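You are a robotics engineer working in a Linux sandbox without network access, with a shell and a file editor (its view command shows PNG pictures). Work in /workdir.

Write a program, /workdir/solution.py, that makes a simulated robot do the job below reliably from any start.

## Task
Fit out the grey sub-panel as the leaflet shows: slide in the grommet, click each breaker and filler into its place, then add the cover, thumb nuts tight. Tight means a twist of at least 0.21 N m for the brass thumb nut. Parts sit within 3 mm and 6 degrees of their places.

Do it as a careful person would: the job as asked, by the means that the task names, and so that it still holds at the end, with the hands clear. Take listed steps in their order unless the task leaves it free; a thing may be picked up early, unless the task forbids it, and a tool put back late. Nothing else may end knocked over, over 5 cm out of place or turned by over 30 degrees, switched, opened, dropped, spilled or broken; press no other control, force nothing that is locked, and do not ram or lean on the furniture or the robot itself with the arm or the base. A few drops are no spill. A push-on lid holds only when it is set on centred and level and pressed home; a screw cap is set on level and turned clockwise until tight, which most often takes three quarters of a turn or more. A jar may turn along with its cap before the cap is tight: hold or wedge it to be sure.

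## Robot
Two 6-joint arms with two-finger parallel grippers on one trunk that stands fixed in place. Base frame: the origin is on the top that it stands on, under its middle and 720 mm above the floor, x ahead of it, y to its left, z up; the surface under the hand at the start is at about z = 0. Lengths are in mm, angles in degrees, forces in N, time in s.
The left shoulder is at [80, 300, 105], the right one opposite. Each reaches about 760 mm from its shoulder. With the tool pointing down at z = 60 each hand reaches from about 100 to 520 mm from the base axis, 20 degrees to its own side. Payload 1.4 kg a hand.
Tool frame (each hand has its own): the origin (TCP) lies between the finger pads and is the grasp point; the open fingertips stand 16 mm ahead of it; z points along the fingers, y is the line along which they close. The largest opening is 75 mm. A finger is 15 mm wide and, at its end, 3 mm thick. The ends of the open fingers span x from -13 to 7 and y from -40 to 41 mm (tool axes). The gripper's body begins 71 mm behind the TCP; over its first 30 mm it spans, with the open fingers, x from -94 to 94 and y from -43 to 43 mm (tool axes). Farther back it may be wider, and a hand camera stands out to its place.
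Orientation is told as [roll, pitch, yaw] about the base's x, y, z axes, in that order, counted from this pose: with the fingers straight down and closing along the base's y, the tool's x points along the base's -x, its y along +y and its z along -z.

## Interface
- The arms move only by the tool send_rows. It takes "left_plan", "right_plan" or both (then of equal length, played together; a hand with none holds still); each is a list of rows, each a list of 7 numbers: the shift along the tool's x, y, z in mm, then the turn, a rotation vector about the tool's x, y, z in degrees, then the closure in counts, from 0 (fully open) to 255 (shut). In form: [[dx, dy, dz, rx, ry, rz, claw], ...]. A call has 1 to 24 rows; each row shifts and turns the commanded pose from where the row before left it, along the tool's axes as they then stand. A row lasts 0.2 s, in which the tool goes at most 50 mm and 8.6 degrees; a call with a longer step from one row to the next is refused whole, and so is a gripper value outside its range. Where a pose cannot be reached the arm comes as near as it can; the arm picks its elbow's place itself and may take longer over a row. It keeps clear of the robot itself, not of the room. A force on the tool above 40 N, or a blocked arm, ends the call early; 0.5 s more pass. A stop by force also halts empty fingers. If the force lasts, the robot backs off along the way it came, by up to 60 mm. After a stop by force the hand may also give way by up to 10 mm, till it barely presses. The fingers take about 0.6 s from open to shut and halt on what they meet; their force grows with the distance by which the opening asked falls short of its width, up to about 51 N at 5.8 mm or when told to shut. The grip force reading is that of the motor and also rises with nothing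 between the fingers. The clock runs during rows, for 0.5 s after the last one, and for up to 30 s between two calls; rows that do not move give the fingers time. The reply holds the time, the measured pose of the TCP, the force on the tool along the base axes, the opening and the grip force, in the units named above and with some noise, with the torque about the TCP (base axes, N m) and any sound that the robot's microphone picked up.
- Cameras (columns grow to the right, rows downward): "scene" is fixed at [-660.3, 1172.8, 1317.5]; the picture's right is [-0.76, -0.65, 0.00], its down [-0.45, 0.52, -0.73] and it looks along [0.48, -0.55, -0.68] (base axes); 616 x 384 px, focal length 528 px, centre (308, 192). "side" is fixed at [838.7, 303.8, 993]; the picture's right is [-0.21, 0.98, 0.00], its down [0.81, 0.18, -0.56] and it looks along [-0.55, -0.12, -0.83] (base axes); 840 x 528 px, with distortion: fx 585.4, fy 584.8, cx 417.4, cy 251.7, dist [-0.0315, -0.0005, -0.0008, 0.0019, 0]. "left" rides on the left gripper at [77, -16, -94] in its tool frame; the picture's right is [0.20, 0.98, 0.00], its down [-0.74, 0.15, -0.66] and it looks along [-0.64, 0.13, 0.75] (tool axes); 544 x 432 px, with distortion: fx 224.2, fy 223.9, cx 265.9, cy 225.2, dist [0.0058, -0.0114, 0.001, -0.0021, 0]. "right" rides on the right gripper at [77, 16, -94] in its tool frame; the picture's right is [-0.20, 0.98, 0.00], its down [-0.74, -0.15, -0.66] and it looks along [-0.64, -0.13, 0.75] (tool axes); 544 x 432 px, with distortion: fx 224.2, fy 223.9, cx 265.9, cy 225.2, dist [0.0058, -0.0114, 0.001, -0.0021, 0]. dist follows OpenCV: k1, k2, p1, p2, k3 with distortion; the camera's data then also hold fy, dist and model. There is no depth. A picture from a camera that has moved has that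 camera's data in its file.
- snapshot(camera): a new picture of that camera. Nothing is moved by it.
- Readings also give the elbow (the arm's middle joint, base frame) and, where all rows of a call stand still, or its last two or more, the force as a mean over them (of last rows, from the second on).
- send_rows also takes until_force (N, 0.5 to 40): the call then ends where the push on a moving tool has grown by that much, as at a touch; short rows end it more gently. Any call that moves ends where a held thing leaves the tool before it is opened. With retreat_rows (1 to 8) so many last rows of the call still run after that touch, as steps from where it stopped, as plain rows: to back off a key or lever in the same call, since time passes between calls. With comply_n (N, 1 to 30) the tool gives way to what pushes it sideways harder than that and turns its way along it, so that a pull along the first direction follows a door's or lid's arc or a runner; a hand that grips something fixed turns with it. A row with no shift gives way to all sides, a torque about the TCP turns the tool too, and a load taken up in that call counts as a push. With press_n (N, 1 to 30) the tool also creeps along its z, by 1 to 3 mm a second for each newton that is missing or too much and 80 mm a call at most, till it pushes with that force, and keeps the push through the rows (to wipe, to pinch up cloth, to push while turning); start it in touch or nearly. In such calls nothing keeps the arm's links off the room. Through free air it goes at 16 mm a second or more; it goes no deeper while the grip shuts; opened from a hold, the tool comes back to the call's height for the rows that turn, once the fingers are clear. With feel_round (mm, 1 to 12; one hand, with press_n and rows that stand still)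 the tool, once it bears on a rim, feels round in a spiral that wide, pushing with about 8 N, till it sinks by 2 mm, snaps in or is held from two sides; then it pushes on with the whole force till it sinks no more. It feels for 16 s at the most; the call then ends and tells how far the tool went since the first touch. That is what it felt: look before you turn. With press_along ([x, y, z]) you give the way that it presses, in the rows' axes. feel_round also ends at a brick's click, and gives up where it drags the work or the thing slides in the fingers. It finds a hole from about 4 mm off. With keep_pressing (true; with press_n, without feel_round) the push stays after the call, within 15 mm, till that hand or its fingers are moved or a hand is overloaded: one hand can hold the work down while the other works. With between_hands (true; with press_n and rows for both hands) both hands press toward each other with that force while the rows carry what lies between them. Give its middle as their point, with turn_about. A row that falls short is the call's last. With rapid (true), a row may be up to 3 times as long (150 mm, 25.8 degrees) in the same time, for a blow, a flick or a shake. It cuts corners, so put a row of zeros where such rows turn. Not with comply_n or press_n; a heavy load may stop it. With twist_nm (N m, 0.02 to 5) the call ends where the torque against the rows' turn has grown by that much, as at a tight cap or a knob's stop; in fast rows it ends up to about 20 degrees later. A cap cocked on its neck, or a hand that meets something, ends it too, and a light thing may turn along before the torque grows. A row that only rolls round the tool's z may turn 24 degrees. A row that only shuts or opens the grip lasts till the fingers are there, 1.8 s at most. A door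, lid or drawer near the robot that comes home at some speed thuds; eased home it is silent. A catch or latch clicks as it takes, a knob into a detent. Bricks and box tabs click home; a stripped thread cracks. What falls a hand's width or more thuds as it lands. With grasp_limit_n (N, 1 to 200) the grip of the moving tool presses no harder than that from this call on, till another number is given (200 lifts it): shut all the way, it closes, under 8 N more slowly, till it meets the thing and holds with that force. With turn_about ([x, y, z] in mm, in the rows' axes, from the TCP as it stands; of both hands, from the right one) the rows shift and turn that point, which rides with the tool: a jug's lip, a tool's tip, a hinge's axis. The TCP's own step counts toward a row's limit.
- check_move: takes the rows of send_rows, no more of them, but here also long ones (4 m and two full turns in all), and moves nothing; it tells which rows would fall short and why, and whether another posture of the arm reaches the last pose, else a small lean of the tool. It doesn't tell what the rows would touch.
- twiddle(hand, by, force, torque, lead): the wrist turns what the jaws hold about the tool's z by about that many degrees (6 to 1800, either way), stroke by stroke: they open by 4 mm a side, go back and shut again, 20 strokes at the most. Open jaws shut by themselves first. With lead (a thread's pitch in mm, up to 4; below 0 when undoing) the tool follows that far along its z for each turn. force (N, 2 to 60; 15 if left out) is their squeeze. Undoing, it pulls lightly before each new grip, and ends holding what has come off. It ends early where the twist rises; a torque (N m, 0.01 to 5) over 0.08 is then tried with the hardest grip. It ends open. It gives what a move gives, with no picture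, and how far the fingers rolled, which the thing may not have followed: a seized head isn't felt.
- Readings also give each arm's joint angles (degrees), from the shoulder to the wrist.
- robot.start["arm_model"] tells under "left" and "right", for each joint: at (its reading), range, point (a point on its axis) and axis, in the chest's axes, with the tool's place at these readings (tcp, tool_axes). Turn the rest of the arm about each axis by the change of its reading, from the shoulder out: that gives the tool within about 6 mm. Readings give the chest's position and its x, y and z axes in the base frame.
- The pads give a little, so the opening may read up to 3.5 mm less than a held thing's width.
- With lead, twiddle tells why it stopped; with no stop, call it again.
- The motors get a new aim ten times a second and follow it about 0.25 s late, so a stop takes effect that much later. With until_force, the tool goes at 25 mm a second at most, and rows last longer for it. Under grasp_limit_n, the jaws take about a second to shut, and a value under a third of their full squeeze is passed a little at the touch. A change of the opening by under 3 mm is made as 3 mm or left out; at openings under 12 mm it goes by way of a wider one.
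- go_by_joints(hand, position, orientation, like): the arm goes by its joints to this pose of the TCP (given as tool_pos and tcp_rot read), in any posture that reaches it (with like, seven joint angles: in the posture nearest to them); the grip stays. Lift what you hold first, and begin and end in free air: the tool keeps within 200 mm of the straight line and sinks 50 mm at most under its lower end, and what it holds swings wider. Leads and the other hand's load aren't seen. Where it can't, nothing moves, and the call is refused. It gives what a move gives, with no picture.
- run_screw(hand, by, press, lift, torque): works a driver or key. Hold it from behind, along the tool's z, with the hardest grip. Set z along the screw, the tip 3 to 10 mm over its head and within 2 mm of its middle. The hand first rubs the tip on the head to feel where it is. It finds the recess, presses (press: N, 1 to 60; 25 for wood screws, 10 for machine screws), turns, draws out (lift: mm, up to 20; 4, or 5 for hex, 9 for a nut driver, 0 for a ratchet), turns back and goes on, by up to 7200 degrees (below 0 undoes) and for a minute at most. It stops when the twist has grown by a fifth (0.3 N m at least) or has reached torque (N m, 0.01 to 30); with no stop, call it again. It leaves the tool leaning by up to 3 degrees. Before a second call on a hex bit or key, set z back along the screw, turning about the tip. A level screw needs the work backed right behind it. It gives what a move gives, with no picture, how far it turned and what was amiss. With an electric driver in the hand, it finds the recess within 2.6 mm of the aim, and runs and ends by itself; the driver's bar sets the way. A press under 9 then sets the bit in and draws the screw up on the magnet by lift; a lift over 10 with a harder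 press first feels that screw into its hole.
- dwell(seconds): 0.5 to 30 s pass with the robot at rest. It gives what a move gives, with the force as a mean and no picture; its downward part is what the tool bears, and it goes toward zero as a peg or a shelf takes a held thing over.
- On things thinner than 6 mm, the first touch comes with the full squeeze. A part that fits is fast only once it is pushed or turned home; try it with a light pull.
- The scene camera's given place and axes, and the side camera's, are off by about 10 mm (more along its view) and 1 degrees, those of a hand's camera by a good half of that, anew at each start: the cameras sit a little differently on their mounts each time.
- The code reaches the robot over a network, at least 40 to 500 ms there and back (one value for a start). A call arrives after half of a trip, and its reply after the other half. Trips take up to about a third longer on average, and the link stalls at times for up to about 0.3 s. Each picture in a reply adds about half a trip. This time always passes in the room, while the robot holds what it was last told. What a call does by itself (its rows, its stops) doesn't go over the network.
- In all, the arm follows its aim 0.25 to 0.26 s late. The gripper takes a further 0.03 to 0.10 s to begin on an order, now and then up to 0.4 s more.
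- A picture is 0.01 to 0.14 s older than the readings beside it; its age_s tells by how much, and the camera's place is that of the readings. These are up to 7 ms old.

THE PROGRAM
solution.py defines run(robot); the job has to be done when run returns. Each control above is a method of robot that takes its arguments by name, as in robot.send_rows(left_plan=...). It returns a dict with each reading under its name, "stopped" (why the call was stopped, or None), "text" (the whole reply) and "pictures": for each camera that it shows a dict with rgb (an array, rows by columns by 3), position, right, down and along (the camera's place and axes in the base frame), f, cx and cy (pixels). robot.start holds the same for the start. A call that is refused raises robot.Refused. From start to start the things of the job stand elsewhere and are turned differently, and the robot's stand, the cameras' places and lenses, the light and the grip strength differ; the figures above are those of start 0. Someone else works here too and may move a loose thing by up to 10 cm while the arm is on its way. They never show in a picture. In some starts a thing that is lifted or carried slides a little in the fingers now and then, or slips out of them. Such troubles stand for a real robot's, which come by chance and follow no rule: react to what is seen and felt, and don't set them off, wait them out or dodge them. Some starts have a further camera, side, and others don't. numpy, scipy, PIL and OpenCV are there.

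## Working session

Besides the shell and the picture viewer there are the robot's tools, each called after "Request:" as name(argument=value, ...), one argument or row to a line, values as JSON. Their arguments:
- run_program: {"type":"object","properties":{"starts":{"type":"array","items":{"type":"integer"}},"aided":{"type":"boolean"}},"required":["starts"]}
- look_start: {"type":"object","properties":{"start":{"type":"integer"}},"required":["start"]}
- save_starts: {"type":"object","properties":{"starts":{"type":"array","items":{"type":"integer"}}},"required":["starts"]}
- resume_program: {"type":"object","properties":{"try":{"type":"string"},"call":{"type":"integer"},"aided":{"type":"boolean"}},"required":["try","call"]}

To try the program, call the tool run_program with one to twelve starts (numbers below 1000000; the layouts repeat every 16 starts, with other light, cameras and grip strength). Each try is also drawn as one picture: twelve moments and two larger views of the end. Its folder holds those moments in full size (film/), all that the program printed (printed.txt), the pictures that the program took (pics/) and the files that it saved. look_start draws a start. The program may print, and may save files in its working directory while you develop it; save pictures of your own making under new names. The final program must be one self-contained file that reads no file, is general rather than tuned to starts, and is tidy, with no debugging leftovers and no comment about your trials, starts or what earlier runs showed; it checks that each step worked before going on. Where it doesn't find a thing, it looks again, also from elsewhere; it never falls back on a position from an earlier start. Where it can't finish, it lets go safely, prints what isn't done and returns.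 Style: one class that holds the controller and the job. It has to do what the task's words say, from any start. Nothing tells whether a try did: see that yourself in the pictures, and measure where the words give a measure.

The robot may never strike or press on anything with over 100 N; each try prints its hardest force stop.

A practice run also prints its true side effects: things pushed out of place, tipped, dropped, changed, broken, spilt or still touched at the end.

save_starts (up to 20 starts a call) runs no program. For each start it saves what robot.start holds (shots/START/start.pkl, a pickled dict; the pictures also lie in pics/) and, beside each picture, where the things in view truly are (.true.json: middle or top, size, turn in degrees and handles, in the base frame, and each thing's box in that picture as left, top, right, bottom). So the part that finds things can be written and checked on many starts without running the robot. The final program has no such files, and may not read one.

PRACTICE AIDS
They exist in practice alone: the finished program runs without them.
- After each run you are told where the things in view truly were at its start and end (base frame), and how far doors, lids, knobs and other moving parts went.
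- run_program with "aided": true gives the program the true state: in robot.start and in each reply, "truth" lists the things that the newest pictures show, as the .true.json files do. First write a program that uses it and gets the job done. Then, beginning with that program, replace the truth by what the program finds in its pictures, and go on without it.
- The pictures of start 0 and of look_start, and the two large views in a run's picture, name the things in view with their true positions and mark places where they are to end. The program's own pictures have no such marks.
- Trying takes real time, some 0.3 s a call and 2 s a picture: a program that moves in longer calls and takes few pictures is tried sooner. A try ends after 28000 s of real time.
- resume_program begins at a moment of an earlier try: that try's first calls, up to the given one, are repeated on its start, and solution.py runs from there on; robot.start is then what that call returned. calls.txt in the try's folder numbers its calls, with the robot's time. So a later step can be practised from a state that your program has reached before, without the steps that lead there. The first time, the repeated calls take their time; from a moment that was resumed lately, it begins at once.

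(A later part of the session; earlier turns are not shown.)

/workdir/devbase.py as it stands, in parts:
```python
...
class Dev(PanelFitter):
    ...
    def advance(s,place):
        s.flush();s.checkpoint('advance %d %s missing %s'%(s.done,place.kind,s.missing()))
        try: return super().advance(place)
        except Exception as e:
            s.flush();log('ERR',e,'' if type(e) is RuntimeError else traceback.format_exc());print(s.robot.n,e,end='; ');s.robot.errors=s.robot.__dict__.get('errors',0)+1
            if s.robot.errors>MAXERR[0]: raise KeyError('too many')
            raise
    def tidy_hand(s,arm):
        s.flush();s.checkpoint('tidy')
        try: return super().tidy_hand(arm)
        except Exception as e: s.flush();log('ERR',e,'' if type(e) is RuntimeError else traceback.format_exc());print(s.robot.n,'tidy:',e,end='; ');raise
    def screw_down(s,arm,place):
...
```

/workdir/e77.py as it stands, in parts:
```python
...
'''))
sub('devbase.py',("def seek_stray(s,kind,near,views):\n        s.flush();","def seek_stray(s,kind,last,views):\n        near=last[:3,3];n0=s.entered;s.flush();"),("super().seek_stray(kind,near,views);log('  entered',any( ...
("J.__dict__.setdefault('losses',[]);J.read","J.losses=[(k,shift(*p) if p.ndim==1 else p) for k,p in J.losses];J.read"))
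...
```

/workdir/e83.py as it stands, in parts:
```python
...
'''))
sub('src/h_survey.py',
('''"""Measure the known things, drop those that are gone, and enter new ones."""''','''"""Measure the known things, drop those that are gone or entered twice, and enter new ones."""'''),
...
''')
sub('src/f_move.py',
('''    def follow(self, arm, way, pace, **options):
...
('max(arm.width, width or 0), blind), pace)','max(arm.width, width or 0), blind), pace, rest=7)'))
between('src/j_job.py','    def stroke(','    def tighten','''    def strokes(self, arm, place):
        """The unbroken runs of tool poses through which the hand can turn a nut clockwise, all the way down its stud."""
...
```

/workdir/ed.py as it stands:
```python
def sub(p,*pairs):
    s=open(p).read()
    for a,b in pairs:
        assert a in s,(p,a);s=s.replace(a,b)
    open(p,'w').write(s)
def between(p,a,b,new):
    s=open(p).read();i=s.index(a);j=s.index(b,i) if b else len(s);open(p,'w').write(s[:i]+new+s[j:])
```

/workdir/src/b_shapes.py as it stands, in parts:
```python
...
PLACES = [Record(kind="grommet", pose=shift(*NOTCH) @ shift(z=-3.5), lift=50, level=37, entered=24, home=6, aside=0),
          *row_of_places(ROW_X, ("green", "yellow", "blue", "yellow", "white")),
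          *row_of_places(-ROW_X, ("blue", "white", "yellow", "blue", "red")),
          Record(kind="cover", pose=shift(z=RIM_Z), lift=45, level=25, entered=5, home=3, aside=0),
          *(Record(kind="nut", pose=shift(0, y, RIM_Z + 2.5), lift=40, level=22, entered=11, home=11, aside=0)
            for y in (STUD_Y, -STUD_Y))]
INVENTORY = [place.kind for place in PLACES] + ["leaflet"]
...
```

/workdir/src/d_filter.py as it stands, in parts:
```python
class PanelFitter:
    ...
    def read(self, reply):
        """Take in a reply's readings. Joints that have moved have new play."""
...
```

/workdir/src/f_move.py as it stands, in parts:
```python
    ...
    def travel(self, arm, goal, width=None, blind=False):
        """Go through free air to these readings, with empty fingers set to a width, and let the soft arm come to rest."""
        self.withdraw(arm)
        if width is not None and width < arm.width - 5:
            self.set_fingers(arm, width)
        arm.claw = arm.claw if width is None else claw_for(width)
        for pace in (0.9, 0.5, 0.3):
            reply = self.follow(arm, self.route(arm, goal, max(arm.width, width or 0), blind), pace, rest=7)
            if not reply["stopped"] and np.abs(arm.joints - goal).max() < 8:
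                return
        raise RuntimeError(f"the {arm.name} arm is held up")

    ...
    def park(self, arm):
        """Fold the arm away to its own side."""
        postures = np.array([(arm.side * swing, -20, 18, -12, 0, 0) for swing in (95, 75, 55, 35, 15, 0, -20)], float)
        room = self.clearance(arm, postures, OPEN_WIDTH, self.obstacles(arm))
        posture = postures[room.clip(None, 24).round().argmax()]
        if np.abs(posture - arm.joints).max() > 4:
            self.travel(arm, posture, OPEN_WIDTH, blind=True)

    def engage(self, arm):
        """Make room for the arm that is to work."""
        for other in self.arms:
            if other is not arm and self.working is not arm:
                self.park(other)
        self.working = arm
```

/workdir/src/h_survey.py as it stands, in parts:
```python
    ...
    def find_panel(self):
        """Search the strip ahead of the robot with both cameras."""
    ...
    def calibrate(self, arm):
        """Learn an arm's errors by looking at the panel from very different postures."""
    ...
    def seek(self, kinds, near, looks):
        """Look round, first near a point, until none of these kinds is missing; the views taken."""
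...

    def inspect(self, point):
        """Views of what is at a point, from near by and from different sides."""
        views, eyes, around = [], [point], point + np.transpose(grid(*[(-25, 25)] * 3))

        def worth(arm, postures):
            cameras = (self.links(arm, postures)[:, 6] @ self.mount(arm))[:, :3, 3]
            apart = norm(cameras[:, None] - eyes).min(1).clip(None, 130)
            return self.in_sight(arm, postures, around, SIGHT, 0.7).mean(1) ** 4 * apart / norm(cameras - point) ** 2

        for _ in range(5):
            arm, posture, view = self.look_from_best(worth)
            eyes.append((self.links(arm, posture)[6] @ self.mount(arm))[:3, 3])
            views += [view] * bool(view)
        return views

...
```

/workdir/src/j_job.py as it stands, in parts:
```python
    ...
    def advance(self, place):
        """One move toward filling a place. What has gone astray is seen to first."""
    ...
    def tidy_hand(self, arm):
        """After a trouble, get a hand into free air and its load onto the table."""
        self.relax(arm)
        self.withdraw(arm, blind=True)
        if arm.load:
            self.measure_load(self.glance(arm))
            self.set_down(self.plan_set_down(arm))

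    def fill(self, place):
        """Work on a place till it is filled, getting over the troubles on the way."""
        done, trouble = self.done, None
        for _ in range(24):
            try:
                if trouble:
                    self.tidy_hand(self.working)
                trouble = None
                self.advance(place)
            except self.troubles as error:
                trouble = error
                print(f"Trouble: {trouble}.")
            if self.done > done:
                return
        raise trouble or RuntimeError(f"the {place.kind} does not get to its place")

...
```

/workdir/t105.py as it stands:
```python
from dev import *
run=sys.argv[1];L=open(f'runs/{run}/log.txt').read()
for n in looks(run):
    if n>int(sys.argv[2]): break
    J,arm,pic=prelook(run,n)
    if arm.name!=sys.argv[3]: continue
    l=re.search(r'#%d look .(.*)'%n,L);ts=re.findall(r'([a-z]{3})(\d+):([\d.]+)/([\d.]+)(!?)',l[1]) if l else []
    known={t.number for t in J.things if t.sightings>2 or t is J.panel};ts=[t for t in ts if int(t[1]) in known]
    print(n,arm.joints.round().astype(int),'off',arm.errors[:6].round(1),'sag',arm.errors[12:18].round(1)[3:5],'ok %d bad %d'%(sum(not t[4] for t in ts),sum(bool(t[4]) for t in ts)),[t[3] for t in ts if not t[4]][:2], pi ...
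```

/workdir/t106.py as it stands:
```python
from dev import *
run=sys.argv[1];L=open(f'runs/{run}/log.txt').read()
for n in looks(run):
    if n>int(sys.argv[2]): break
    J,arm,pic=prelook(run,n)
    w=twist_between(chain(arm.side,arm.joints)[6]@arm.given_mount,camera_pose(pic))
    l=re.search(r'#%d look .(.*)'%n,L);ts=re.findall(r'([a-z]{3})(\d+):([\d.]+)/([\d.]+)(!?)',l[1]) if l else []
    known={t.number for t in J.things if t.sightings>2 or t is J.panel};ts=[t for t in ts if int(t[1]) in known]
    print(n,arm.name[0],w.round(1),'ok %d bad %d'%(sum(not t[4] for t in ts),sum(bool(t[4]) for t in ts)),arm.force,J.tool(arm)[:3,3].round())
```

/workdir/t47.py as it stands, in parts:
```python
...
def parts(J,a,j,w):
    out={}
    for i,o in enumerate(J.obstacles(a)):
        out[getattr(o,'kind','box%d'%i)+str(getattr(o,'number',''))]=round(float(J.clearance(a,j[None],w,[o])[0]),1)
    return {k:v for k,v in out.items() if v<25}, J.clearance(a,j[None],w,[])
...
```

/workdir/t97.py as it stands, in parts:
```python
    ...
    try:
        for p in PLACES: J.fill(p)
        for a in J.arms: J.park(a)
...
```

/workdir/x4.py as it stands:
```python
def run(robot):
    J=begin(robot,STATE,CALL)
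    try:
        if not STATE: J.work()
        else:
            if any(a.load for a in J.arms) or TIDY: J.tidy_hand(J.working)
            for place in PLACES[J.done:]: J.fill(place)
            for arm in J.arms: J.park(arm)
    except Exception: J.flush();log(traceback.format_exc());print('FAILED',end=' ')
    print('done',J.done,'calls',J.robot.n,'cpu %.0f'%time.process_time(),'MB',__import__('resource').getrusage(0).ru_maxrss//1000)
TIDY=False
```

```bash
cd /workdir; export OMP_NUM_THREADS=1 OPENBLAS_NUM_THREADS=1; grep "#[0-9]* [rl] " runs/042_start223/log.txt | tail -12 | cut -c1-420; python3 t106.py 042_start223 170 | tail -8;  python3 t105.py 042_start223 170 left | tail -6; tail -4 runs/042_start223/calls.txt
```

```text
  #52 l 10  t136 F[0.7, -0.1, 0.5] M[0.0, -0.02, 0.03] w74.9 
  #54 l 12  t140 F[-1.6, -0.7, 0.2] M[-0.08, -0.01, 0.0] w74.9 
  #56 l 15  t145 F[0.2, -0.2, 1.2] M[0.0, -0.01, -0.01] w74.9 
  #58 l 21  t150 F[1.1, 0.7, 0.9] M[-0.05, -0.01, 0.0] w74.9 
  #60 l 15  t155 F[-0.5, 1.0, 0.6] M[0.01, 0.01, -0.02] w74.9 
  #62 l 18  t160 F[3.7, -1.5, 1.9] M[-0.02, 0.04, -0.02] w74.9 
  #64 l 12  t165 F[-0.8, 0.6, -0.5] M[-0.01, 0.0, 0.02] w74.9 
  #66 l 11  t170 F[-2.2, 2.0, -1.3] M[0.0, -0.03, 0.0] w74.9 
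  #68 l 24  t176 F[0.1, -0.3, -0.7] M[-0.02, -0.03, -0.01] w74.9 
  #70 l 19  t182 F[0.9, 0.3, 0.6] M[-0.01, 0.02, 0.03] w74.9 stopped in row 19 (left hand): the arm was blocked; the commanded pose is now the measured one
  #71 l 8  t184 F[-0.3, -1.1, 0.4] M[-0.02, -0.01, 0.01] w74.9 stopped in row 8 (left hand): the arm was blocked; the commanded pose is now the measured one
  #72 l 8  t187 F[-0.2, -0.4, -0.6] M[0.01, -0.01, 0.02] w74.9 stopped in row 8 (left hand): the arm was blocked; the commanded pose is now the measured one
55 l [ 0.  -0.5 -0.4 -0.   0.1  0.1] ok 0 bad 0 [-1.6 -0.7  0.2] [156. 668. 151.]
57 l [-0.3 -0.5 -0.1 -0.1  0.   0.1] ok 0 bad 0 [ 0.2 -0.2  1.2] [437. 582. 136.]
59 l [ 0.2  1.2 -0.1 -0.  -0.1  0.1] ok 2 bad 0 [1.1 0.7 0.9] [215. 160. 131.]
61 l [ 0.5  0.1 -0.3 -0.1  0.   0.2] ok 1 bad 0 [-0.5  1.   0.6] [ 96. -76. 145.]
63 l [ 0.   1.3 -0.1  0.  -0.1  0. ] ok 2 bad 1 [ 3.7 -1.5  1.9] [504. -64. 164.]
65 l [ 0.4  1.  -0.1 -0.1 -0.   0.1] ok 0 bad 1 [-0.8  0.6 -0.5] [ 385. -224.  139.]
67 l [ 0.4  1.  -0.4 -0.  -0.1  0.1] ok 1 bad 0 [-2.2  2.  -1.3] [ 327. -155.  131.]
69 l [-0.7  1.6  0.1  0.  -0.   0.1] ok 1 bad 0 [ 0.1 -0.3 -0.7] [463. 405. 184.]
59 [-12 -22  37 -14 -24  62] off [-3.1  0.5 -0.8 -8.7  2.4  0.6] sag [0.  1.4] ok 2 bad 0 ['3.8', '0.4'] 0.019
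61 [-62  21  -3 -12 -38  57] off [-2.9  0.4 -0.7 -8.9  2.4  0.6] sag [0.3 1.3] ok 1 bad 0 ['1.6'] 0.019
63 [-29  49 -54 -14 -14  95] off [-2.9  0.4 -0.8 -8.9  2.4  0.5] sag [0.3 1.2] ok 2 bad 1 ['7.3', '6.8'] 0.044
65 [-45  58 -58 -27 -30  86] off [-2.8  0.4 -0.9 -8.7  2.3  0.4] sag [0.4 1.2] ok 0 bad 1 [] 0.038
67 [-42  48 -40 -13 -37  87] off [-2.9  0.4 -0.8 -8.9  2.4  0.5] sag [0.4 1.2] ok 1 bad 0 ['2.0'] 0.045
69 [ 32  11   0 -25 -25  85] off [-2.8  0.4 -0.7 -8.9  2.3  0.4] sag [0.6 1.2] ok 1 bad 0 ['3.0'] 0.039
69 176.2 s snapshot
70 181.5 s send_rows
71 184.2 s send_rows
72 187.0 s send_rows
```

View /workdir/runs/042_start223/film.png

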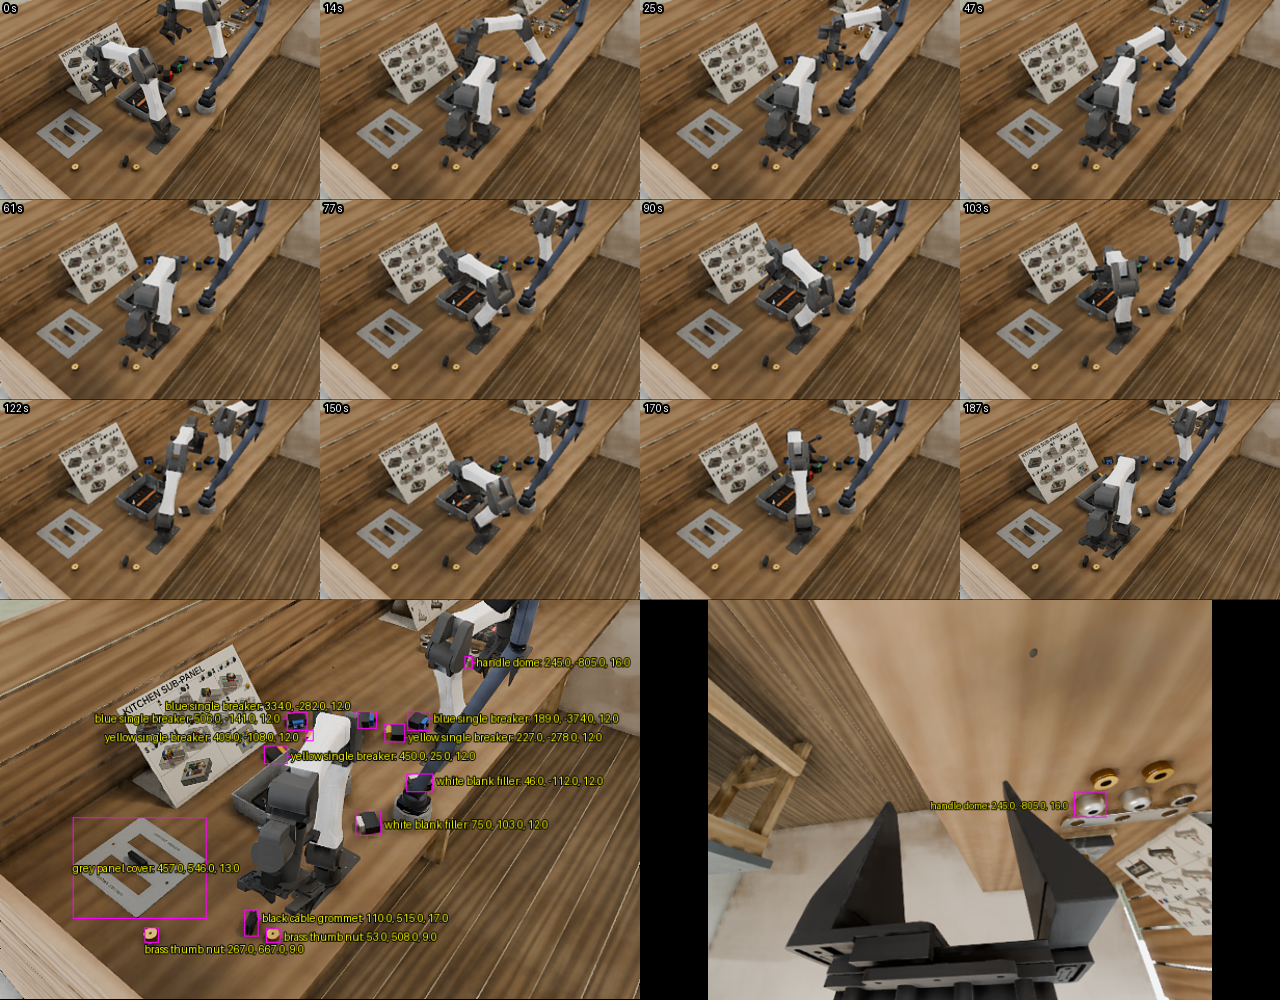

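```bash
cd /workdir; export OMP_NUM_THREADS=1 OPENBLAS_NUM_THREADS=1; grep -c "blocked" runs/0[34]*/log.txt | grep -v ":0"; grep -h "blocked" runs/042*/log.txt | cut -c1-130 | head -30; cat > solution.py <<'E'
import numpy as np
def run(robot):
    s=robot.start
    def show(r): print(r['stopped'],r['left_tool_pos'],r['left_tcp_rot'],r['left_joint angles'],r['left_contact_force'],r['left_moment'],r['left_grip_width'])
    show(s);print(s['text'][-600:])
    for n in (1,3,5,8,12):
        show(robot.send_rows(left_plan=[[0,0,0,0,0,0,0]]*n))
    show(robot.dwell(seconds=1))
    show(robot.send_rows(left_plan=[[0,0,-10,0,0,0,0]]+[[0,0,0,0,0,0,0]]*7))
    show(robot.send_rows(left_plan=[[0,0,10,0,0,0,0]]+[[0,0,0,0,0,0,0]]*7))
E
```

```text
runs/038_start191/log.txt:2
runs/039_start191/log.txt:1
runs/039_start207/log.txt:12
runs/042_start191/log.txt:2
runs/042_start207/log.txt:4
runs/042_start223/log.txt:3
runs/042_start239/log.txt:3
  #307 l 9  t613 F[0.4, 0.1, 0.0] M[0.0, -0.01, 0.01] w75.1 stopped in row 9 (left hand): the arm was blocked; the commanded pose 
  #1307 l 16  t2261 F[-0.4, -0.2, 0.0] M[-0.01, 0.03, 0.0] w75.1 stopped in row 16 (left hand): the arm was blocked; the commanded
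  #5 l 21  t14 F[-0.3, 0.6, -0.1] M[0.0, 0.02, 0.0] w75.0 stopped in row 21 (left hand): the arm was blocked; the commanded pose i
  #293 l 9  t686 F[0.0, 0.9, 1.1] M[0.02, 0.0, 0.01] w75.0 stopped in row 9 (left hand): the arm was blocked; the commanded pose i
  #347 l 9  t802 F[0.0, 0.1, -0.3] M[0.03, 0.0, 0.0] w75.0 stopped in row 9 (left hand): the arm was blocked; the commanded pose i
  #637 l 21  t1347 F[-0.2, -0.5, 1.1] M[-0.01, 0.05, 0.01] w75.0 stopped in row 21 (left hand): the arm was blocked; the commanded
  #70 l 19  t182 F[0.9, 0.3, 0.6] M[-0.01, 0.02, 0.03] w74.9 stopped in row 19 (left hand): the arm was blocked; the commanded pos
  #71 l 8  t184 F[-0.3, -1.1, 0.4] M[-0.02, -0.01, 0.01] w74.9 stopped in row 8 (left hand): the arm was blocked; the commanded po
  #72 l 8  t187 F[-0.2, -0.4, -0.6] M[0.01, -0.01, 0.02] w74.9 stopped in row 8 (left hand): the arm was blocked; the commanded po
  #122 l 23  t322 F[0.3, -0.2, 0.2] M[0.01, 0.03, -0.02] w75.1 stopped in row 23 (left hand): the arm was blocked; the commanded p
  #123 l 8  t325 F[0.1, -0.4, 0.3] M[0.0, 0.01, 0.0] w75.1 stopped in row 8 (left hand): the arm was blocked; the commanded pose i
  #723 l 10  t1418 F[-0.7, -0.1, -0.3] M[-0.01, 0.02, 0.0] w75.1 stopped in row 10 (left hand): the arm was blocked; the commanded
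```

Request:
resume_program(
  try="042_start223",
  call=71,
  aided=true,
)

```text
start 223: the program ran to its end; ended at 202 s after 8 calls; force stops 0; side effects: none; picture: runs/043_start223/film.png
truly, at the start (base frame, mm): black cable grommet middle [110.0, 515.0, 17.0], turned 114.0 degrees; grey panel cover middle [457.0, 546.0, 13.0], turned -1.0 degrees; green double breaker middle [307.0, -175.0, 25.0], turned -179.0 degrees; yellow single breaker middle [409.0, -108.0, 12.0], turned 18.0 degrees; blue single breaker middle [189.0, -374.0, 12.0], turned -177.0 degrees; yellow single breaker middle [227.0, -278.0, 12.0], turned 33.0 degrees; white blank filler middle [46.0, -112.0, 12.0], turned 148.0 degrees; blue single breaker middle [334.0, -282.0, 12.0], turned -147.0 degrees; white blank filler middle [75.0, 103.0, 12.0], turned -130.0 degrees; yellow single breaker middle [450.0, 25.0, 12.0], turned -111.0 degrees; blue single breaker middle [506.0, -141.0, 12.0], turned 139.0 degrees; red double breaker middle [303.0, -74.0, 25.0], turned -143.0 degrees; brass thumb nut middle [53.0, 508.0, 9.0], turned -83.0 degrees; brass thumb nut middle [267.0, 667.0, 9.0], turned -94.0 degrees; leaflet middle [622.0, 150.0, 133.0], turned -90.0 degrees
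truly, at the end (base frame, mm): black cable grommet middle [110.0, 515.0, 17.0], turned 114.0 degrees; grey panel cover middle [457.0, 546.0, 13.0], turned -1.0 degrees; green double breaker middle [307.0, -175.0, 25.0], turned -179.0 degrees; yellow single breaker middle [409.0, -108.0, 12.0], turned 18.0 degrees; blue single breaker middle [189.0, -374.0, 12.0], turned -177.0 degrees; yellow single breaker middle [227.0, -278.0, 12.0], turned 33.0 degrees; white blank filler middle [46.0, -112.0, 12.0], turned 148.0 degrees; blue single breaker middle [334.0, -282.0, 12.0], turned -147.0 degrees; white blank filler middle [75.0, 103.0, 12.0], turned -130.0 degrees; yellow single breaker middle [450.0, 25.0, 12.0], turned -111.0 degrees; blue single breaker middle [506.0, -141.0, 12.0], turned 139.0 degrees; red double breaker middle [303.0, -74.0, 25.0], turned -143.0 degrees; brass thumb nut middle [53.0, 508.0, 9.0], turned -83.0 degrees; brass thumb nut middle [267.0, 667.0, 9.0], turned -94.0 degrees; handle dome middle [245.0, -805.0, 16.0], turned -90.0 degrees
stopped in row 8 (left hand): the arm was blocked; the commanded pose is now the measured one [43.9, 487.4, 178.3] [-0.2, -14.0, 95.0] [-95.1, -20.0, 0.0, 107.9, 78.0, 89.7, -0.1] [0.2, 0.5, -0.1] [0.02, -0.03, 0.01] 74.9
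ight_tool_pos: [42.9, -487.4, 174.4]
right_tcp_rot: [0.2, -13.8, -95.3]
right_contact_force: [-0.6, -0.6, -0.4]
right_mean force: [-0.14, -0.11, 0.08]
right_moment: [0.01, 0.01, 0.0]
right_grip_width: 74.9
right_grasp_force: 0.2
right_joint angles: [-95.4, -19.9, 0.0, 108.7, 77.4, 89.8, -0.1]
right_elbow: [66.9, -230.0, 353.0]
left joints allow a turn about the tool's z of: [130.0, -130.0]
chest position: [0.0, 0.1, 105.1]
chest axes: [[1.0, 0.0, 0.0], [0.0, 1.0, 0.0], [0.0, 0.0, 1.0]]
stops so far: 2
stopped in row 8 (left hand): the arm was blocked; the commanded pose is now the measured one
stopped in row 1 (left hand): the arm was blocked; the commanded pose is now the measured one [43.9, 487.4, 178.2] [-0.2, -14.0, 95.0] [-95.1, -20.0, 0.0, 107.9, 78.0, 89.7, -0.1] [-0.5, 0.0, -0.3] [0.02, 0.02, -0.07] 74.9
stopped in row 3 (left hand): the arm was blocked; the commanded pose is now the measured one [43.9, 487.4, 178.3] [-0.2, -14.0, 95.0] [-95.1, -20.0, 0.0, 107.9, 78.0, 89.7, -0.1] [-0.4, -1.1, 0.7] [0.0, 0.01, 0.01] 74.9
stopped in row 5 (left hand): the arm was blocked; the commanded pose is now the measured one [43.9, 487.4, 178.3] [-0.2, -14.0, 95.0] [-95.1, -20.0, 0.0, 107.9, 78.0, 89.7, -0.1] [0.5, -1.2, -0.3] [-0.02, 0.0, 0.0] 74.9
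stopped in row 8 (left hand): the arm was blocked; the commanded pose is now the measured one [43.9, 487.4, 178.3] [-0.2, -14.0, 95.0] [-95.1, -20.0, 0.0, 107.9, 78.0, 89.7, -0.1] [-0.7, -1.2, -0.7] [0.02, -0.03, 0.03] 74.9
stopped in row 12 (left hand): the arm was blocked; the commanded pose is now the measured one [43.9, 487.4, 178.3] [-0.2, -14.0, 95.0] [-95.1, -20.0, 0.0, 107.9, 78.0, 89.7, -0.1] [-0.3, 0.2, -0.3] [-0.01, -0.03, 0.02] 74.9
None [43.9, 487.4, 178.3] [-0.2, -14.0, 95.0] [-95.1, -20.0, 0.0, 107.9, 78.0, 89.7, -0.1] [0.0, 0.6, -0.4] [0.01, 0.04, 0.0] 74.9
None [45.2, 484.9, 186.6] [-0.3, -14.0, 95.1] [-94.8, -20.0, 0.0, 105.9, 80.1, 89.8, 0.2] [0.3, -1.1, -1.5] [-0.02, -0.02, -0.03] 74.9
None [45.0, 486.0, 177.6] [-0.3, -13.9, 95.0] [-94.9, -20.1, 0.0, 108.2, 78.1, 89.8, 0.1] [-0.4, 0.1, -0.4] [0.0, -0.03, -0.03] 74.9
```

```bash
cd /workdir; cat lg.py; grep -A3 -B1 "blocked" runs/039_start207/log.txt | grep -v "^--" | cut -c1-110 | head -30; echo; python3 lg.py 042_start207 497 530 m | cut -c1-150; grep -B3 -A3 "force on the tool\|stopped.* N" runs/042_start239/log.txt | grep -v until_force | cut -c1-200 | head -40
```

```text
import sys,re
run,a,b=sys.argv[1],int(sys.argv[2]),int(sys.argv[3]);n=0
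for l in open(f'runs/{run}/log.txt'):
    m=re.match(r'\s*(#|CK )(\d+)',l)
    if m: n=int(m.group(2))
    if a<=n<=b:
        l=l.rstrip().replace('; the commanded pose is now the measured one','').replace("'until_force'",'uf').replace("'press_n'",'pn')
        if len(sys.argv)<5: l=re.sub(r' M\[[^\]]*\]','',l)
        l=re.sub(r' +',' ',l)
        print((" " if l.startswith((" miss"," ==")) else "\n")+l[:230],end="")
  #574 r 2  t1273 F[0.0, 0.2, 1.1] M[0.01, 0.0, -0.03] w74.4 
  #575 l 3  t1276 F[-0.1, 0.5, 0.4] M[0.03, -0.03, -0.02] w0.0 stopped in row 3 (left hand): the arm was block
  #576 l 19  t1280 F[0.4, -0.3, -0.4] M[0.04, 0.0, 0.03] w0.0 
  #577 look l pan13:0.59/0.6 red22:0.67/0.8 lea48:0.96/5.0
  #578 l 2  t1283 F[0.5, -1.1, 0.2] M[-0.01, 0.02, -0.02] w0.0 
  #683 r 2  t1564 F[0.4, 0.2, -0.9] M[-0.01, 0.03, 0.0] w75.0 
  #684 l 3  t1567 F[-0.5, -0.2, -0.5] M[0.0, -0.01, -0.04] w0.0 stopped in row 3 (left hand): the arm was bloc
  #685 l 23  t1573 F[0.7, -0.2, 0.3] M[0.01, 0.04, 0.0] w0.0 
  #686 look l pan13:0.58/0.5 lea48:0.93/3.7
  #687 l 2  t1575 F[-2.4, 2.4, -0.9] M[-0.03, -0.02, -0.03] w0.0 
  #1665 look l 
  #1666 l 5  t3713 F[0.5, -0.6, -0.7] M[-0.01, 0.02, 0.02] w74.7 stopped in row 5 (left hand): the arm was blo
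  #1667 l 2  t3715 F[-0.2, -0.2, -0.1] M[0.01, 0.0, -0.02] w74.7 stopped in row 2 (left hand): the arm was blo
  #1668 l 2  t3717 F[0.1, -0.4, -0.5] M[-0.03, -0.01, -0.01] w74.7 stopped in row 2 (left hand): the arm was b
  #1669 l 14  t3721 F[-0.6, 1.2, 1.3] M[-0.03, 0.01, 0.0] w74.7 
  #1670 r 13  t3724 F[1.0, 1.0, -1.8] M[-0.04, 0.06, -0.02] w74.7 
  #1671 look r 
CK 1688 advance 13 nut missing ['nut'] t3771 cpu 425
  #1689 l 10  t3775 F[-2.6, 2.4, -1.8] M[-0.03, -0.03, 0.01] w74.7 stopped in row 10 (left hand): the arm was 
  #1690 l 3  t3777 F[-0.7, -0.3, -2.0] M[0.0, 0.01, 0.02] w74.7 stopped in row 3 (left hand): the arm was bloc
  #1691 l 2  t3778 F[-1.3, 1.8, -1.6] M[-0.02, -0.01, 0.0] w74.7 
  #1692 look l 
  #1693 l 11  t3784 F[1.3, 0.7, 0.9] M[0.01, -0.04, 0.05] w74.7 
  #1724 l 24  t3865 F[-0.7, -0.1, -0.2] M[0.08, -0.03, -0.03] w74.7 
  #1725 l 11  t3869 F[0.1, -0.4, -0.8] M[-0.01, -0.02, -0.02] w74.7 stopped in row 11 (left hand): the arm was
  #1726 l 2  t3870 F[-0.8, -0.9, -0.5] M[0.0, 0.0, -0.02] w74.7 
  #1727 look l 
  #1728 l 24  t3877 F[2.1, -1.2, -0.2] M[0.0, 0.03, -0.04] w74.7 
  #1839 look l 
  #1840 l 11  t4159 F[0.5, 0.5, -0.1] M[0.02, -0.02, -0.03] w74.7 stopped in row 11 (left hand): the arm was b


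 #497 check right hand would fall short: row 15 (row 15: the arm would meet the robot's body; short by 30.0 mm and 0.0 degrees; another posture of the
 #498 check every row is in reach
TAKE blue80 left tilt 0 w 58 at [219. 319. 0. 0. 0. 15.] -> [286. 197. 14. 0. 0. -2.] last True cost 7
 #499 l 24 t1086 F[0.5, 0.9, -0.6] M[0.02, -0.01, -0.01] w75.0
 #500 l 7 t1088 F[1.2, -0.2, 0.0] M[-0.01, -0.03, -0.02] w75.0
 #501 look l pan13:0.65/1.5 blu80:0.90/1.2 lea36:0.90/4.1
 #502 l 2 t1090 F[0.1, 0.6, 0.2] M[0.06, 0.03, -0.01] w75.0  miss [-0.7 0.8 -0.1 0.1 -0. 0.1]
 #503 l 5 {uf: 20} t1093 F[0.4, 0.3, 0.9] M[0.05, 0.02, -0.03] w75.0  miss [ 4.9 -0.8 1.4 0. -1.1 -0.1]
 #504 look l blu80:0.86/1.4
 #505 l 2 t1095 F[0.9, -1.0, 1.5] M[0.0, 0.04, -0.02] w75.0 left hand out of reach, approached as far as the arm can: row 1 (row 1: the arm would meet
 #506 l 2 t1096 F[1.4, 0.4, 0.3] M[-0.01, 0.07, -0.03] w75.0 left hand out of reach, approached as far as the arm can: row 1 (row 1: the arm would mee
 #507 l 2 t1097 F[1.3, 0.1, 0.8] M[0.03, 0.09, -0.01] w75.0 left hand out of reach, approached as far as the arm can: row 1 (row 1: the arm would meet
 #508 l 2 t1098 F[1.4, 0.2, 0.4] M[-0.02, 0.1, 0.01] w75.0 left hand out of reach, approached as far as the arm can: row 1 (row 1: the arm would meet 
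ERR the fingers do not get to the blue
CK 508 tidy t1098 cpu 62
 #509 l 3 {uf: 25} t1100 F[0.7, -0.3, 0.1] M[-0.03, 0.01, -0.03] w75.0  miss [-2.6 1.2 -3.4 0.2 0.6 0.2]
 #510 l 3 {uf: 25} t1103 F[-0.4, 0.7, -0.5] M[0.01, 0.03, 0.01] w75.0  miss [-2.9 -1.1 -0.2 -0. 0.8 0.1]
CK 510 advance 6 blue missing [] t1103 cpu 63
 #511 check left hand would fall short: row 15 (row 15: the arm would meet the robot's body; short by 11.0 mm and 0.0 degrees; another posture of the 
 #512 check left hand would fall short: row 15 (row 15: the arm would meet the robot's body; short by 10.0 mm and 0.0 degrees; another posture of the 
 #513 check left hand would fall short: row 15 (row 15: the arm would meet the robot's body; short by 7.0 mm and 0.0 degrees; another posture of the a
 #514 check left hand would fall short: row 15 (row 15: the arm would meet the robot's body; short by 19.0 mm and 0.0 degrees; another posture of the 
 #515 check every row is in reach
TAKE blue80 left tilt 0 w 58 at [219. 318. 0. 0. 0. 14.] -> [286. 197. 14. 0. 0. -2.] last True cost 9
 #516 l 8 t1109 F[-0.5, -1.1, 1.0] M[0.02, 0.01, 0.01] w75.0
 #517 look l pan13:0.67/1.1 blu80:0.86/0.4 lea36:0.95/4.0
 #518 l 2 t1111 F[0.5, 0.5, -0.1] M[-0.01, 0.04, -0.01] w75.0  miss [-1. -0.5 0.8 -0.2 0.1 -0.4]
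 #519 l 5 {uf: 20} t1113 F[1.5, 0.4, 0.5] M[0.01, -0.02, 0.02] w75.0  miss [ 5.8 0.5 1.7 0.1 -1.3 -0.4]
 #520 look l blu80:0.91/0.7
 #521 l 2 t1115 F[1.9, 0.3, 1.7] M[-0.04, 0.14, -0.01] w75.0 left hand out of reach, approached as far as the arm can: row 1 (row 1: the arm would mee
 #522 l 2 t1116 F[1.5, 0.8, 1.3] M[-0.03, 0.18, 0.01] w75.0 left hand out of reach, approached as far as the arm can: row 1 (row 1: the arm would meet
 #523 l 2 t1118 F[2.3, -0.3, 1.7] M[-0.03, 0.14, 0.02] w75.0 left hand out of reach, approached as far as the arm can: row 1 (row 1: the arm would mee
 #524 l 2 t1119 F[1.9, 0.9, 1.3] M[-0.05, 0.15, -0.01] w75.0 left hand out of reach, approached as far as the arm can: row 1 (row 1: the arm would mee
ERR the fingers do not get to the blue
CK 524 tidy t1119 cpu 64
 #525 l 3 {uf: 25} t1120 F[1.8, -0.6, 1.0] M[-0.01, 0.15, 0.01] w75.0 left hand out of reach, approached as far as the arm can: row 1 (row 1: the arm 
 #526 l 3 {uf: 25} t1121 F[1.5, -0.6, 0.7] M[-0.04, 0.17, 0.02] w75.0 left hand out of reach, approached as far as the arm can: row 1 (row 1: the arm 
 #527 l 3 {uf: 25} t1122 F[1.7, 0.6, 1.1] M[-0.04, 0.14, 0.0] w75.0 left hand out of reach, approached as far as the arm can: row 1 (row 1: the arm wo
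 #528 l 3 {uf: 25} t1124 F[1.7, -0.3, 0.9] M[-0.02, 0.16, -0.02] w74.7 left hand out of reach, approached as far as the arm can: row 1 (row 1: the arm
 #529 l 3 {uf: 25} t1125 F[2.5, -0.1, 1.4] M[-0.02, 0.15, -0.01] w74.7 left hand out of reach, approached as far as the arm can: row 1 (row 1: the arm
 #530 l 3 {uf: 25} t1126 F[1.8, 0.0, 0.9] M[-0.05, 0.15, 0.04] w74.7 left hand out of reach, approached as far as the arm can: row 1 (row 1: the arm w
CK 530 advance 6 blue missing [] t1126 cpu 64
     == press [-3.2  2.5 -4.   0.2 -1.   0.2]
     miss [-0.1 -0.   8.1 -0.   0.  -0. ]
     miss [ 2.2 -1.5 10.9 -0.6 -1.3 -0.1]
  #246 l 5 {'press_n': 2} t558 F[-0.2, -0.6, 2.3] M[-0.07, -0.01, -0.03] w57.5 
     == press [ 0.3  0.1 -1.  -0.4 -2.5  0.1]
--
     == press [-3.2  2.1 -4.3  0.4 -1.2 -0. ]
     miss [-0.2 -0.   8.  -0.   0.  -0. ]
     miss [ 2.3 -1.8 11.8 -0.7 -1.  -0.1]
  #320 l 5 {'press_n': 2} t686 F[1.1, -0.2, 3.1] M[-0.02, -0.02, 0.02] w57.5 
     == press [-0.1 -0.7 -0.6 -0.4 -2.3 -0.3]
--
     == press [-2.5  2.4 -4.1  0.4 -1.4 -0.1]
     miss [-0.2 -0.   8.  -0.   0.  -0. ]
     miss [ 2.2 -1.5 11.5 -0.6 -1.2 -0.1]
  #337 l 5 {'press_n': 2} t711 F[-0.9, -0.2, 2.9] M[-0.09, 0.0, -0.01] w57.5 
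     == press [ 0.6 -0.1 -0.6 -0.4 -2.6 -0.3]
```

```bash
cd /workdir; export OMP_NUM_THREADS=1 OPENBLAS_NUM_THREADS=1; cat > e84.py <<'E'
from ed import *
sub('src/f_move.py',('''            if not reply["stopped"] and np.abs(arm.joints - goal).max() < 8:''','''            if np.abs(arm.joints - goal).max() < (2.5 if reply["stopped"] else 8):'''),
('''    def engage(self, arm):''','''    def park_both(self):
        for arm in self.arms:
            self.working = arm
            self.park(arm)

    def engage(self, arm):'''))
between('src/j_job.py','    def fill(self',None,'''    def persist(self, step, tries):
        """Take a step, and after a trouble tidy up and take it again, so many times at the most."""
        for tried in range(tries):
            try:
                if tried and self.working:
                    self.tidy_hand(self.working)
                return step()
            except self.troubles as trouble:
                if tried == tries - 1:
                    raise
                print(f"Trouble: {trouble}.")

    def fill(self, place):
        """Make moves till a place is filled."""
        for _ in range(10):
            self.advance(place)
            if place is not next(iter(PLACES[self.done:]), None):
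                return
        raise RuntimeError(f"the {place.kind} does not get to its place")

    def work(self):
        self.persist(self.survey, 3)
        for place in PLACES:
            self.persist(lambda: self.fill(place), 20)
        self.persist(self.park_both, 3)
''')
sub('src/j_job.py',('''        """Make moves till a place is filled."""
        for _ in range(10):
            self.advance(place)
            if place is not next(iter(PLACES[self.done:]), None):
''','''        """Make moves till a place is filled."""
        done = self.done
        for _ in range(10):
            self.advance(place)
            if self.done > done:
'''))
s=open('src/h_survey.py').read()
s=s.replace('''    def inspect(self, point):''','''    def survey(self):
        """Find the panel, learn both arms' errors on it, and find the parts."""
        self.find_panel()
        for arm in self.arms:
            self.calibrate(arm)
        self.seek(INVENTORY, None, 40)

    def inspect(self, point):''');open('src/h_survey.py','w').write(s)
sub('x4.py',('''            for place in PLACES[J.done:]: J.fill(place)
            for arm in J.arms: J.park(arm)
''','''            for place in PLACES[J.done:]: J.persist(lambda:J.fill(place),20)
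            J.park_both()
'''))
sub('t97.py',('for p in PLACES: J.fill(p)','for p in PLACES: J.persist(lambda:J.fill(p),20)'))
sub('devbase.py',("print(s.robot.n,e,end='; ');s.robot.errors","print(s.robot.n,end=' ');s.robot.errors"),("print(s.robot.n,'tidy:',e,end='; ')","print(s.robot.n,'tidy:',end=' ')"))
E
python3 e84.py; tail -42 src/j_job.py; python3 t97.py 106 107; python3 lg.py 042_start211 515 640 | grep "look\|ERR\|TAKE\|STRAY\|entered\|SHOVE" | cut -c1-190
```

```text
        for aim, spare in tries:
            moves = [move for thing in things if len(thing.failures) < 4 and (move := self.plan(thing, aim, spare))]
            if moves:
                move = min(moves, key=lambda move: move.cost)
                self.take(move)
                return self.fit_in(move, place) if move.last else self.set_down(move)
        return self.make_room(place, things)

    def tidy_hand(self, arm):
        """After a trouble, get a hand into free air and its load onto the table."""
        self.relax(arm)
        self.withdraw(arm, blind=True)
        if arm.load:
            self.measure_load(self.glance(arm))
            self.set_down(self.plan_set_down(arm))

    def persist(self, step, tries):
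        """Take a step, and after a trouble tidy up and take it again, so many times at the most."""
        for tried in range(tries):
            try:
                if tried and self.working:
                    self.tidy_hand(self.working)
                return step()
            except self.troubles as trouble:
                if tried == tries - 1:
                    raise
                print(f"Trouble: {trouble}.")

    def fill(self, place):
        """Make moves till a place is filled."""
        done = self.done
        for _ in range(10):
            self.advance(place)
            if self.done > done:
                return
        raise RuntimeError(f"the {place.kind} does not get to its place")

    def work(self):
        self.persist(self.survey, 3)
        for place in PLACES:
            self.persist(lambda: self.fill(place), 20)
        self.persist(self.park_both, 3)
106 039_start198 py 45 done 14 takes 31 33s 
 #522 look l pan4:0.68/1.0 lea16:0.97/1.8 LOAD True 0.06>0.75 [-0.1 -0.3 1.1]
ERR the blue has slipped out of the fingers
 #528 look l pan4:0.73/0.8 red9:0.92/0.3 blu66:0.39/1.2! blu67:0.38/0.9!
 #530 look l pan4:0.66/1.2 lea16:1.00/1.3 blu68:0.64/0.6
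 #532 look l pan4:0.60/0.1 blu68:0.04/0.8! cov5:0.80/0.6 lea16:0.96/1.8
 #534 look l pan4:0.71/1.3 lea16:1.00/2.5
 #536 look l pan4:0.68/0.6 blu68:0.47/19.0 lea16:0.88/2.4
TAKE blue68 left tilt 0 w 58 at [256. 208. 0. 0. 0. -0.] -> [245. 208. 14. 0. 0. 1.] last True cost 10
 #538 look l pan4:0.56/0.5 blu68:0.39/8.7! blu71:0.37/3.1! blu72:0.40/6.7!
ERR the blue is not where it was
 #542 look l pan4:0.70/0.9 blu68:0.61/13.8 lea16:1.00/2.6
TAKE blue68 left tilt 8 w 58 at [246. 200. 0. 0. 0. 1.] -> [245. 208. 14. 0. 0. 1.] last True cost 12
 #544 look l pan4:0.59/0.7 blu68:0.36/5.2! lea16:1.00/2.4 blu73:0.45/1.3
ERR the blue is not where it was
 #548 look l pan4:0.69/0.9 blu73:0.50/8.8! cov5:0.67/0.3 lea16:0.98/2.9 blu74:0.59/3.1
 #550 look l pan4:0.68/0.5 blu74:0.58/6.4 lea16:1.00/2.1
TAKE blue74 left tilt 0 w 58 at [ 252. 205. 0. 0. 0. -180.] -> [ 245. 208. 14. 0. 0. -179.] last True cost 10
 #552 look l pan4:0.60/0.3 blu74:0.43/3.9! blu75:0.44/5.2! blu76:0.44/5.2!
ERR the blue is not where it was
 #556 look l pan4:0.66/0.2 blu74:0.56/10.7 lea16:1.00/1.3
TAKE blue74 left tilt 8 w 58 at [ 249. 196. 0. 0. 0. -179.] -> [ 245. 208. 14. 0. 0. -179.] last True cost 12
 #558 look l pan4:0.57/0.9 blu74:0.45/1.8 lea16:1.00/2.7
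 #561 look l blu74:0.35/5.9!
 #566 look l pan4:0.65/0.9 lea16:0.97/1.8 LOAD True 0.04>0.68 [ 7.7 -17.3 -1.7]
 #568 look l pan4:0.51/0.8 lea16:1.00/3.2 LOAD True 0.61>0.81 [ 2.2 -1.2 1.4]
 #579 look l LOAD True 0.84>0.82 [ 0. -0. -0.]
 #581 look l pan4:0.45/0.5! lea16:1.00/3.5 LOAD True 0.77>0.81 [-0. -0. -0.]
 #593 look l LOAD True 0.29>0.88 [ 0.1 -0.9 1.5]
 #595 look l pan4:0.46/0.5! lea16:1.00/3.2 LOAD True 0.85>0.88 [-0. -0. -0.]
 #607 look l LOAD True 0.27>0.80 [ 0.2 -0.9 1.1]
ERR the blue lies badly in the fingers
 #610 look l LOAD True 0.74>0.77 [0. 0. 0.]
ERR the blue has slipped out of the fingers
 #615 look l pan4:0.73/0.4 red9:0.74/1.0 blu77:0.72/4.0
 #617 look l pan4:0.73/0.3 blu77:0.68/0.5 red9:0.72/0.7
TAKE blue28 right tilt 90 w 58 at [ 335. -304. 12. 90. -0. -79.] -> [ 321. -248. 12. 90. 0. -148.] last False cost 29
 #620 look r blu28:0.98/1.3 yel29:0.88/0.5
 #623 look r blu28:0.95/0.9
 #628 look r whi62:0.92/2.2 LOAD True 0.74>0.98 [ 0. -0. -0.]
 #634 look r whi62:0.84/1.7 blu78:0.91/1.1
TAKE blue78 left tilt 45 w 58 at [ 321. -247. 12. 90. 0. -148.] -> [ 197. -122. 0. 0. 0. -58.] last False cost 19
 #638 look l whi62:0.91/0.6 blu78:0.74/1.1 yel29:0.96/0.9
```

```bash
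cd /workdir; sed -n '/^def shape/,/^def grasps/p' src/b_shapes.py | sed -n '1,150p'
```

```text
def shape(boxes):
    """Boxes (material, x range, y range, z range[, pose]) as arrays, with points along their edges."""
    boxes = [(*box, np.eye(4))[:5] for box in boxes]
    spans = np.array([box[1:4] for box in boxes], float)
    frames = np.array([box[4] for box in boxes]) @ shift(*spans.mean(-1).T)
    half = np.ptp(spans, axis=-1) / 2
    corners = carry(frames, half[:, None] * list(itertools.product((-1, 1), repeat=3))).reshape(-1, 3)
    middle = (corners.min(0) + corners.max(0)) / 2
    radius = norm(corners - middle).max()
    edges = [np.zeros((0, 6))]
    for box, frame, size in zip(boxes, frames, half):
        for axis in np.flatnonzero(size > 1.9) if box[0] != "other" else ():
            count = max(1, int(2 * size[axis] / np.clip(radius / 25, 2.5, 8)))
            spots = np.roll(np.transpose(grid((2 * np.arange(count) + 1) / count - 1, (-1, 1), (-1, 1))), axis, 1)
            edges.append(np.c_[carry(frame, spots * size), np.tile(frame[:3, axis], (len(spots), 1))])
    edges = np.vstack(edges)
    spans = zip(corners.min(0), corners.max(0))
    lattice = np.transpose(grid(*(np.linspace(low, high, min(int((high - low) / 22) + 2, 12)) for low, high in spans)))
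    return Record(boxes=boxes, frames=frames, half=half, material=np.array([NUMBER[box[0]] for box in boxes]), edges=edges,
                  corners=corners, middle=middle, radius=radius, footprint=lattice,
                  landmarks=corners[:8][np.argsort(corners[:8, Z])[:4]],
                  hull=np.r_[corners[::len(corners) // 50 + 1], edges[::len(edges) // 60 + 1, :3]])


def placed(pose, boxes):
    return [(*box[:4], pose @ box[4]) for box in boxes]


def about(half, centre=0.0):
    return centre - half, centre + half


def disc(material, radius, height, sides):
    chord = about(radius * np.tan(np.pi / sides))
    return [(material, about(radius), chord, height, turn(Z, 360 * i / sides)) for i in range(sides // 2)]


WALL_BESIDE_PANEL = 690.0
SIGHT = 350.0
BACK_OFF = 45.0
LIFT = 35.0
PITCH = 25.4
ROW_X = 45.0
SEAT_Z = 14.0
RIM_Z = 55.6
STUD_Y = 103.0
STUD_TOP = 76.6
THREAD_PITCH = 1.0
THREAD_TURN = 2160.0
TIGHT = 0.36
NOTCH = (-106.5, 0.0, 25.6)


def panel_boxes():
    """The panel's x points away from its notch."""
    boxes = [("floor", about(105), about(122), (0, 3)), ("steel", (105, 108), about(125), (0, RIM_Z)),
             ("steel", (-108, -105), about(18), (0, NOTCH[Z])), ("base", about(81.6), about(81.6), (3, SEAT_Z)),
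             ("copper", about(8), about(78), (SEAT_Z, 15.8))]
    for s in (-1, 1):
        boxes += [("steel", about(105), about(1.5, s * 123.5), (0, RIM_Z)),
                  ("steel", (-108, -105), (s * 18, s * 125), (0, RIM_Z)),
                  ("steel", about(11.7), (s * 125, s * 146.8), (0, 2.5)),
                  ("stud", about(5.1), about(5.1, s * STUD_Y), (3, 54.7)),
                  ("stud", about(2.3), about(2.3, s * STUD_Y), (54.7, STUD_TOP))]
        boxes += [("base", about(1.8, s * x), about(78), (SEAT_Z, 20.2)) for x in (13.2, 76.8)]
        boxes += [("base", about(81.6), (s * 78, s * 81.6), (SEAT_Z, 20.2))]
        boxes += [("copper", about(12, s * ROW_X), about(1.22, (i - 2.5) * PITCH), (SEAT_Z, 21.5)) for i in range(6)]
    return boxes


def breaker_boxes(colour, poles):
    """A breaker stands on its z = 0, with its length along x."""
    half = poles * PITCH / 2 - 0.4
    boxes = [("body", about(29), about(half), (0, 40)), (colour, about(18), about(half), (40, 54))]
    return boxes + ([("rubber", about(3.25), about(half - 6.2), (54, 61))] if colour != "white" else [])


def cover_boxes():
    """The cover's axes are the panel's when it is on."""
    sheet = (0, 2.5)
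    boxes = [("plate", about(25), about(78), sheet), ("rubber", about(6.25), about(30), (sheet[1], 26))]
    for s in (-1, 1):
        boxes += [("plate", (s * 65, s * 108), about(125), sheet), ("plate", about(65), (s * 78, s * 125), sheet)]
    return boxes


POLES = {"green": 2, "red": 2, "blue": 1, "yellow": 1, "white": 1}
SHAPES = {
    **{colour: shape(breaker_boxes(colour, poles)) for colour, poles in POLES.items()},
    "panel": shape(panel_boxes()),
    "cover": shape(cover_boxes()),
    "grommet": shape([("rubber", about(2.2), about(17.8), (3.5, 33.5))]
                     + [("rubber", (s * 2.2, s * 7), about(21.4), (0, 33.5)) for s in (-1, 1)]),
    "nut": shape(disc("brass", 13.4, (6.5, 18), 16) + disc("brass", 6.5, (0, 6.5), 6)),
    "leaflet": shape([("paper", (0, 3), about(210), (0, 301), shift(z=3) @ turn(Y, 30))]),
}


# The ways in which each kind can rest, and whether they are usual.
UPRIGHT, ON_SIDE, ON_END, UPSIDE_DOWN = np.eye(4), turn(X, 90), turn(Y, 90), turn(X, 180)
TUMBLES = {**{colour: [(UPRIGHT, 1), (ON_SIDE, 1), (ON_END, 0)] for colour in POLES},
           "white": [(UPRIGHT, 1), (ON_SIDE, 1), (ON_END, 0), (UPSIDE_DOWN, 0)], "grommet": [(UPRIGHT, 1)],
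           "nut": [(UPRIGHT, 1), (ON_SIDE, 0), (UPSIDE_DOWN, 0)], "cover": [(UPRIGHT, 1)], "leaflet": [(UPRIGHT, 1)]}

# Left leaning like this, a thing rights itself; so the hand need not lean as far to turn it over.
LEANS = {"nut": [turn(X, 15), turn(X, 105)]}


def resting(kind, tumble):
    """The pose in which a thing, so tumbled, rests on the table over the origin."""
    corners = carry(tumble, SHAPES[kind].corners)
    low, high = corners.min(0), corners.max(0)
    return shift(*-(low + high)[:2] / 2, -low[Z]) @ tumble


def is_flat(pose):
    return np.abs(pose[Z, :3]).max() > 0.9999


def flattened(pose):
    """The pose, turned to lie flat on a face if it is within 20 degrees of that."""
    up = np.round(0.53 * pose[Z, :3])
    return nudge(pose, (0, 0, 0, *np.degrees(Rotation.align_vectors((0, 0, 1), pose[:3, :3] @ up)[0].as_rotvec()))) if up.any() else pose


def settled(form, pose):
    """The pose, flattened about the thing's middle and let down onto the table."""
    flat = flattened(pose @ shift(*form.middle)) @ shift(*-form.middle)
    return shift(z=-carry(flat, form.corners)[:, Z].min()) @ flat


def askew(kind, poses):
    """For each pose: 0 in a usual way of resting, 1 in an unusual one, else 2."""
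    misfits = [(np.minimum(norm(poses[:, Z, :3] - tumble[Z, :3]), norm(poses[:, Z, :3] * (-1, -1, 1) - tumble[Z, :3])), usual)
               for tumble, usual in TUMBLES[kind]]
    return np.min([np.where(misfit < 0.01, 1 - usual, 2) for misfit, usual in misfits], 0)


def grasps(frame, width, yaws, tilts, fitting_tilt=-1, aside=0, depth=6):
```

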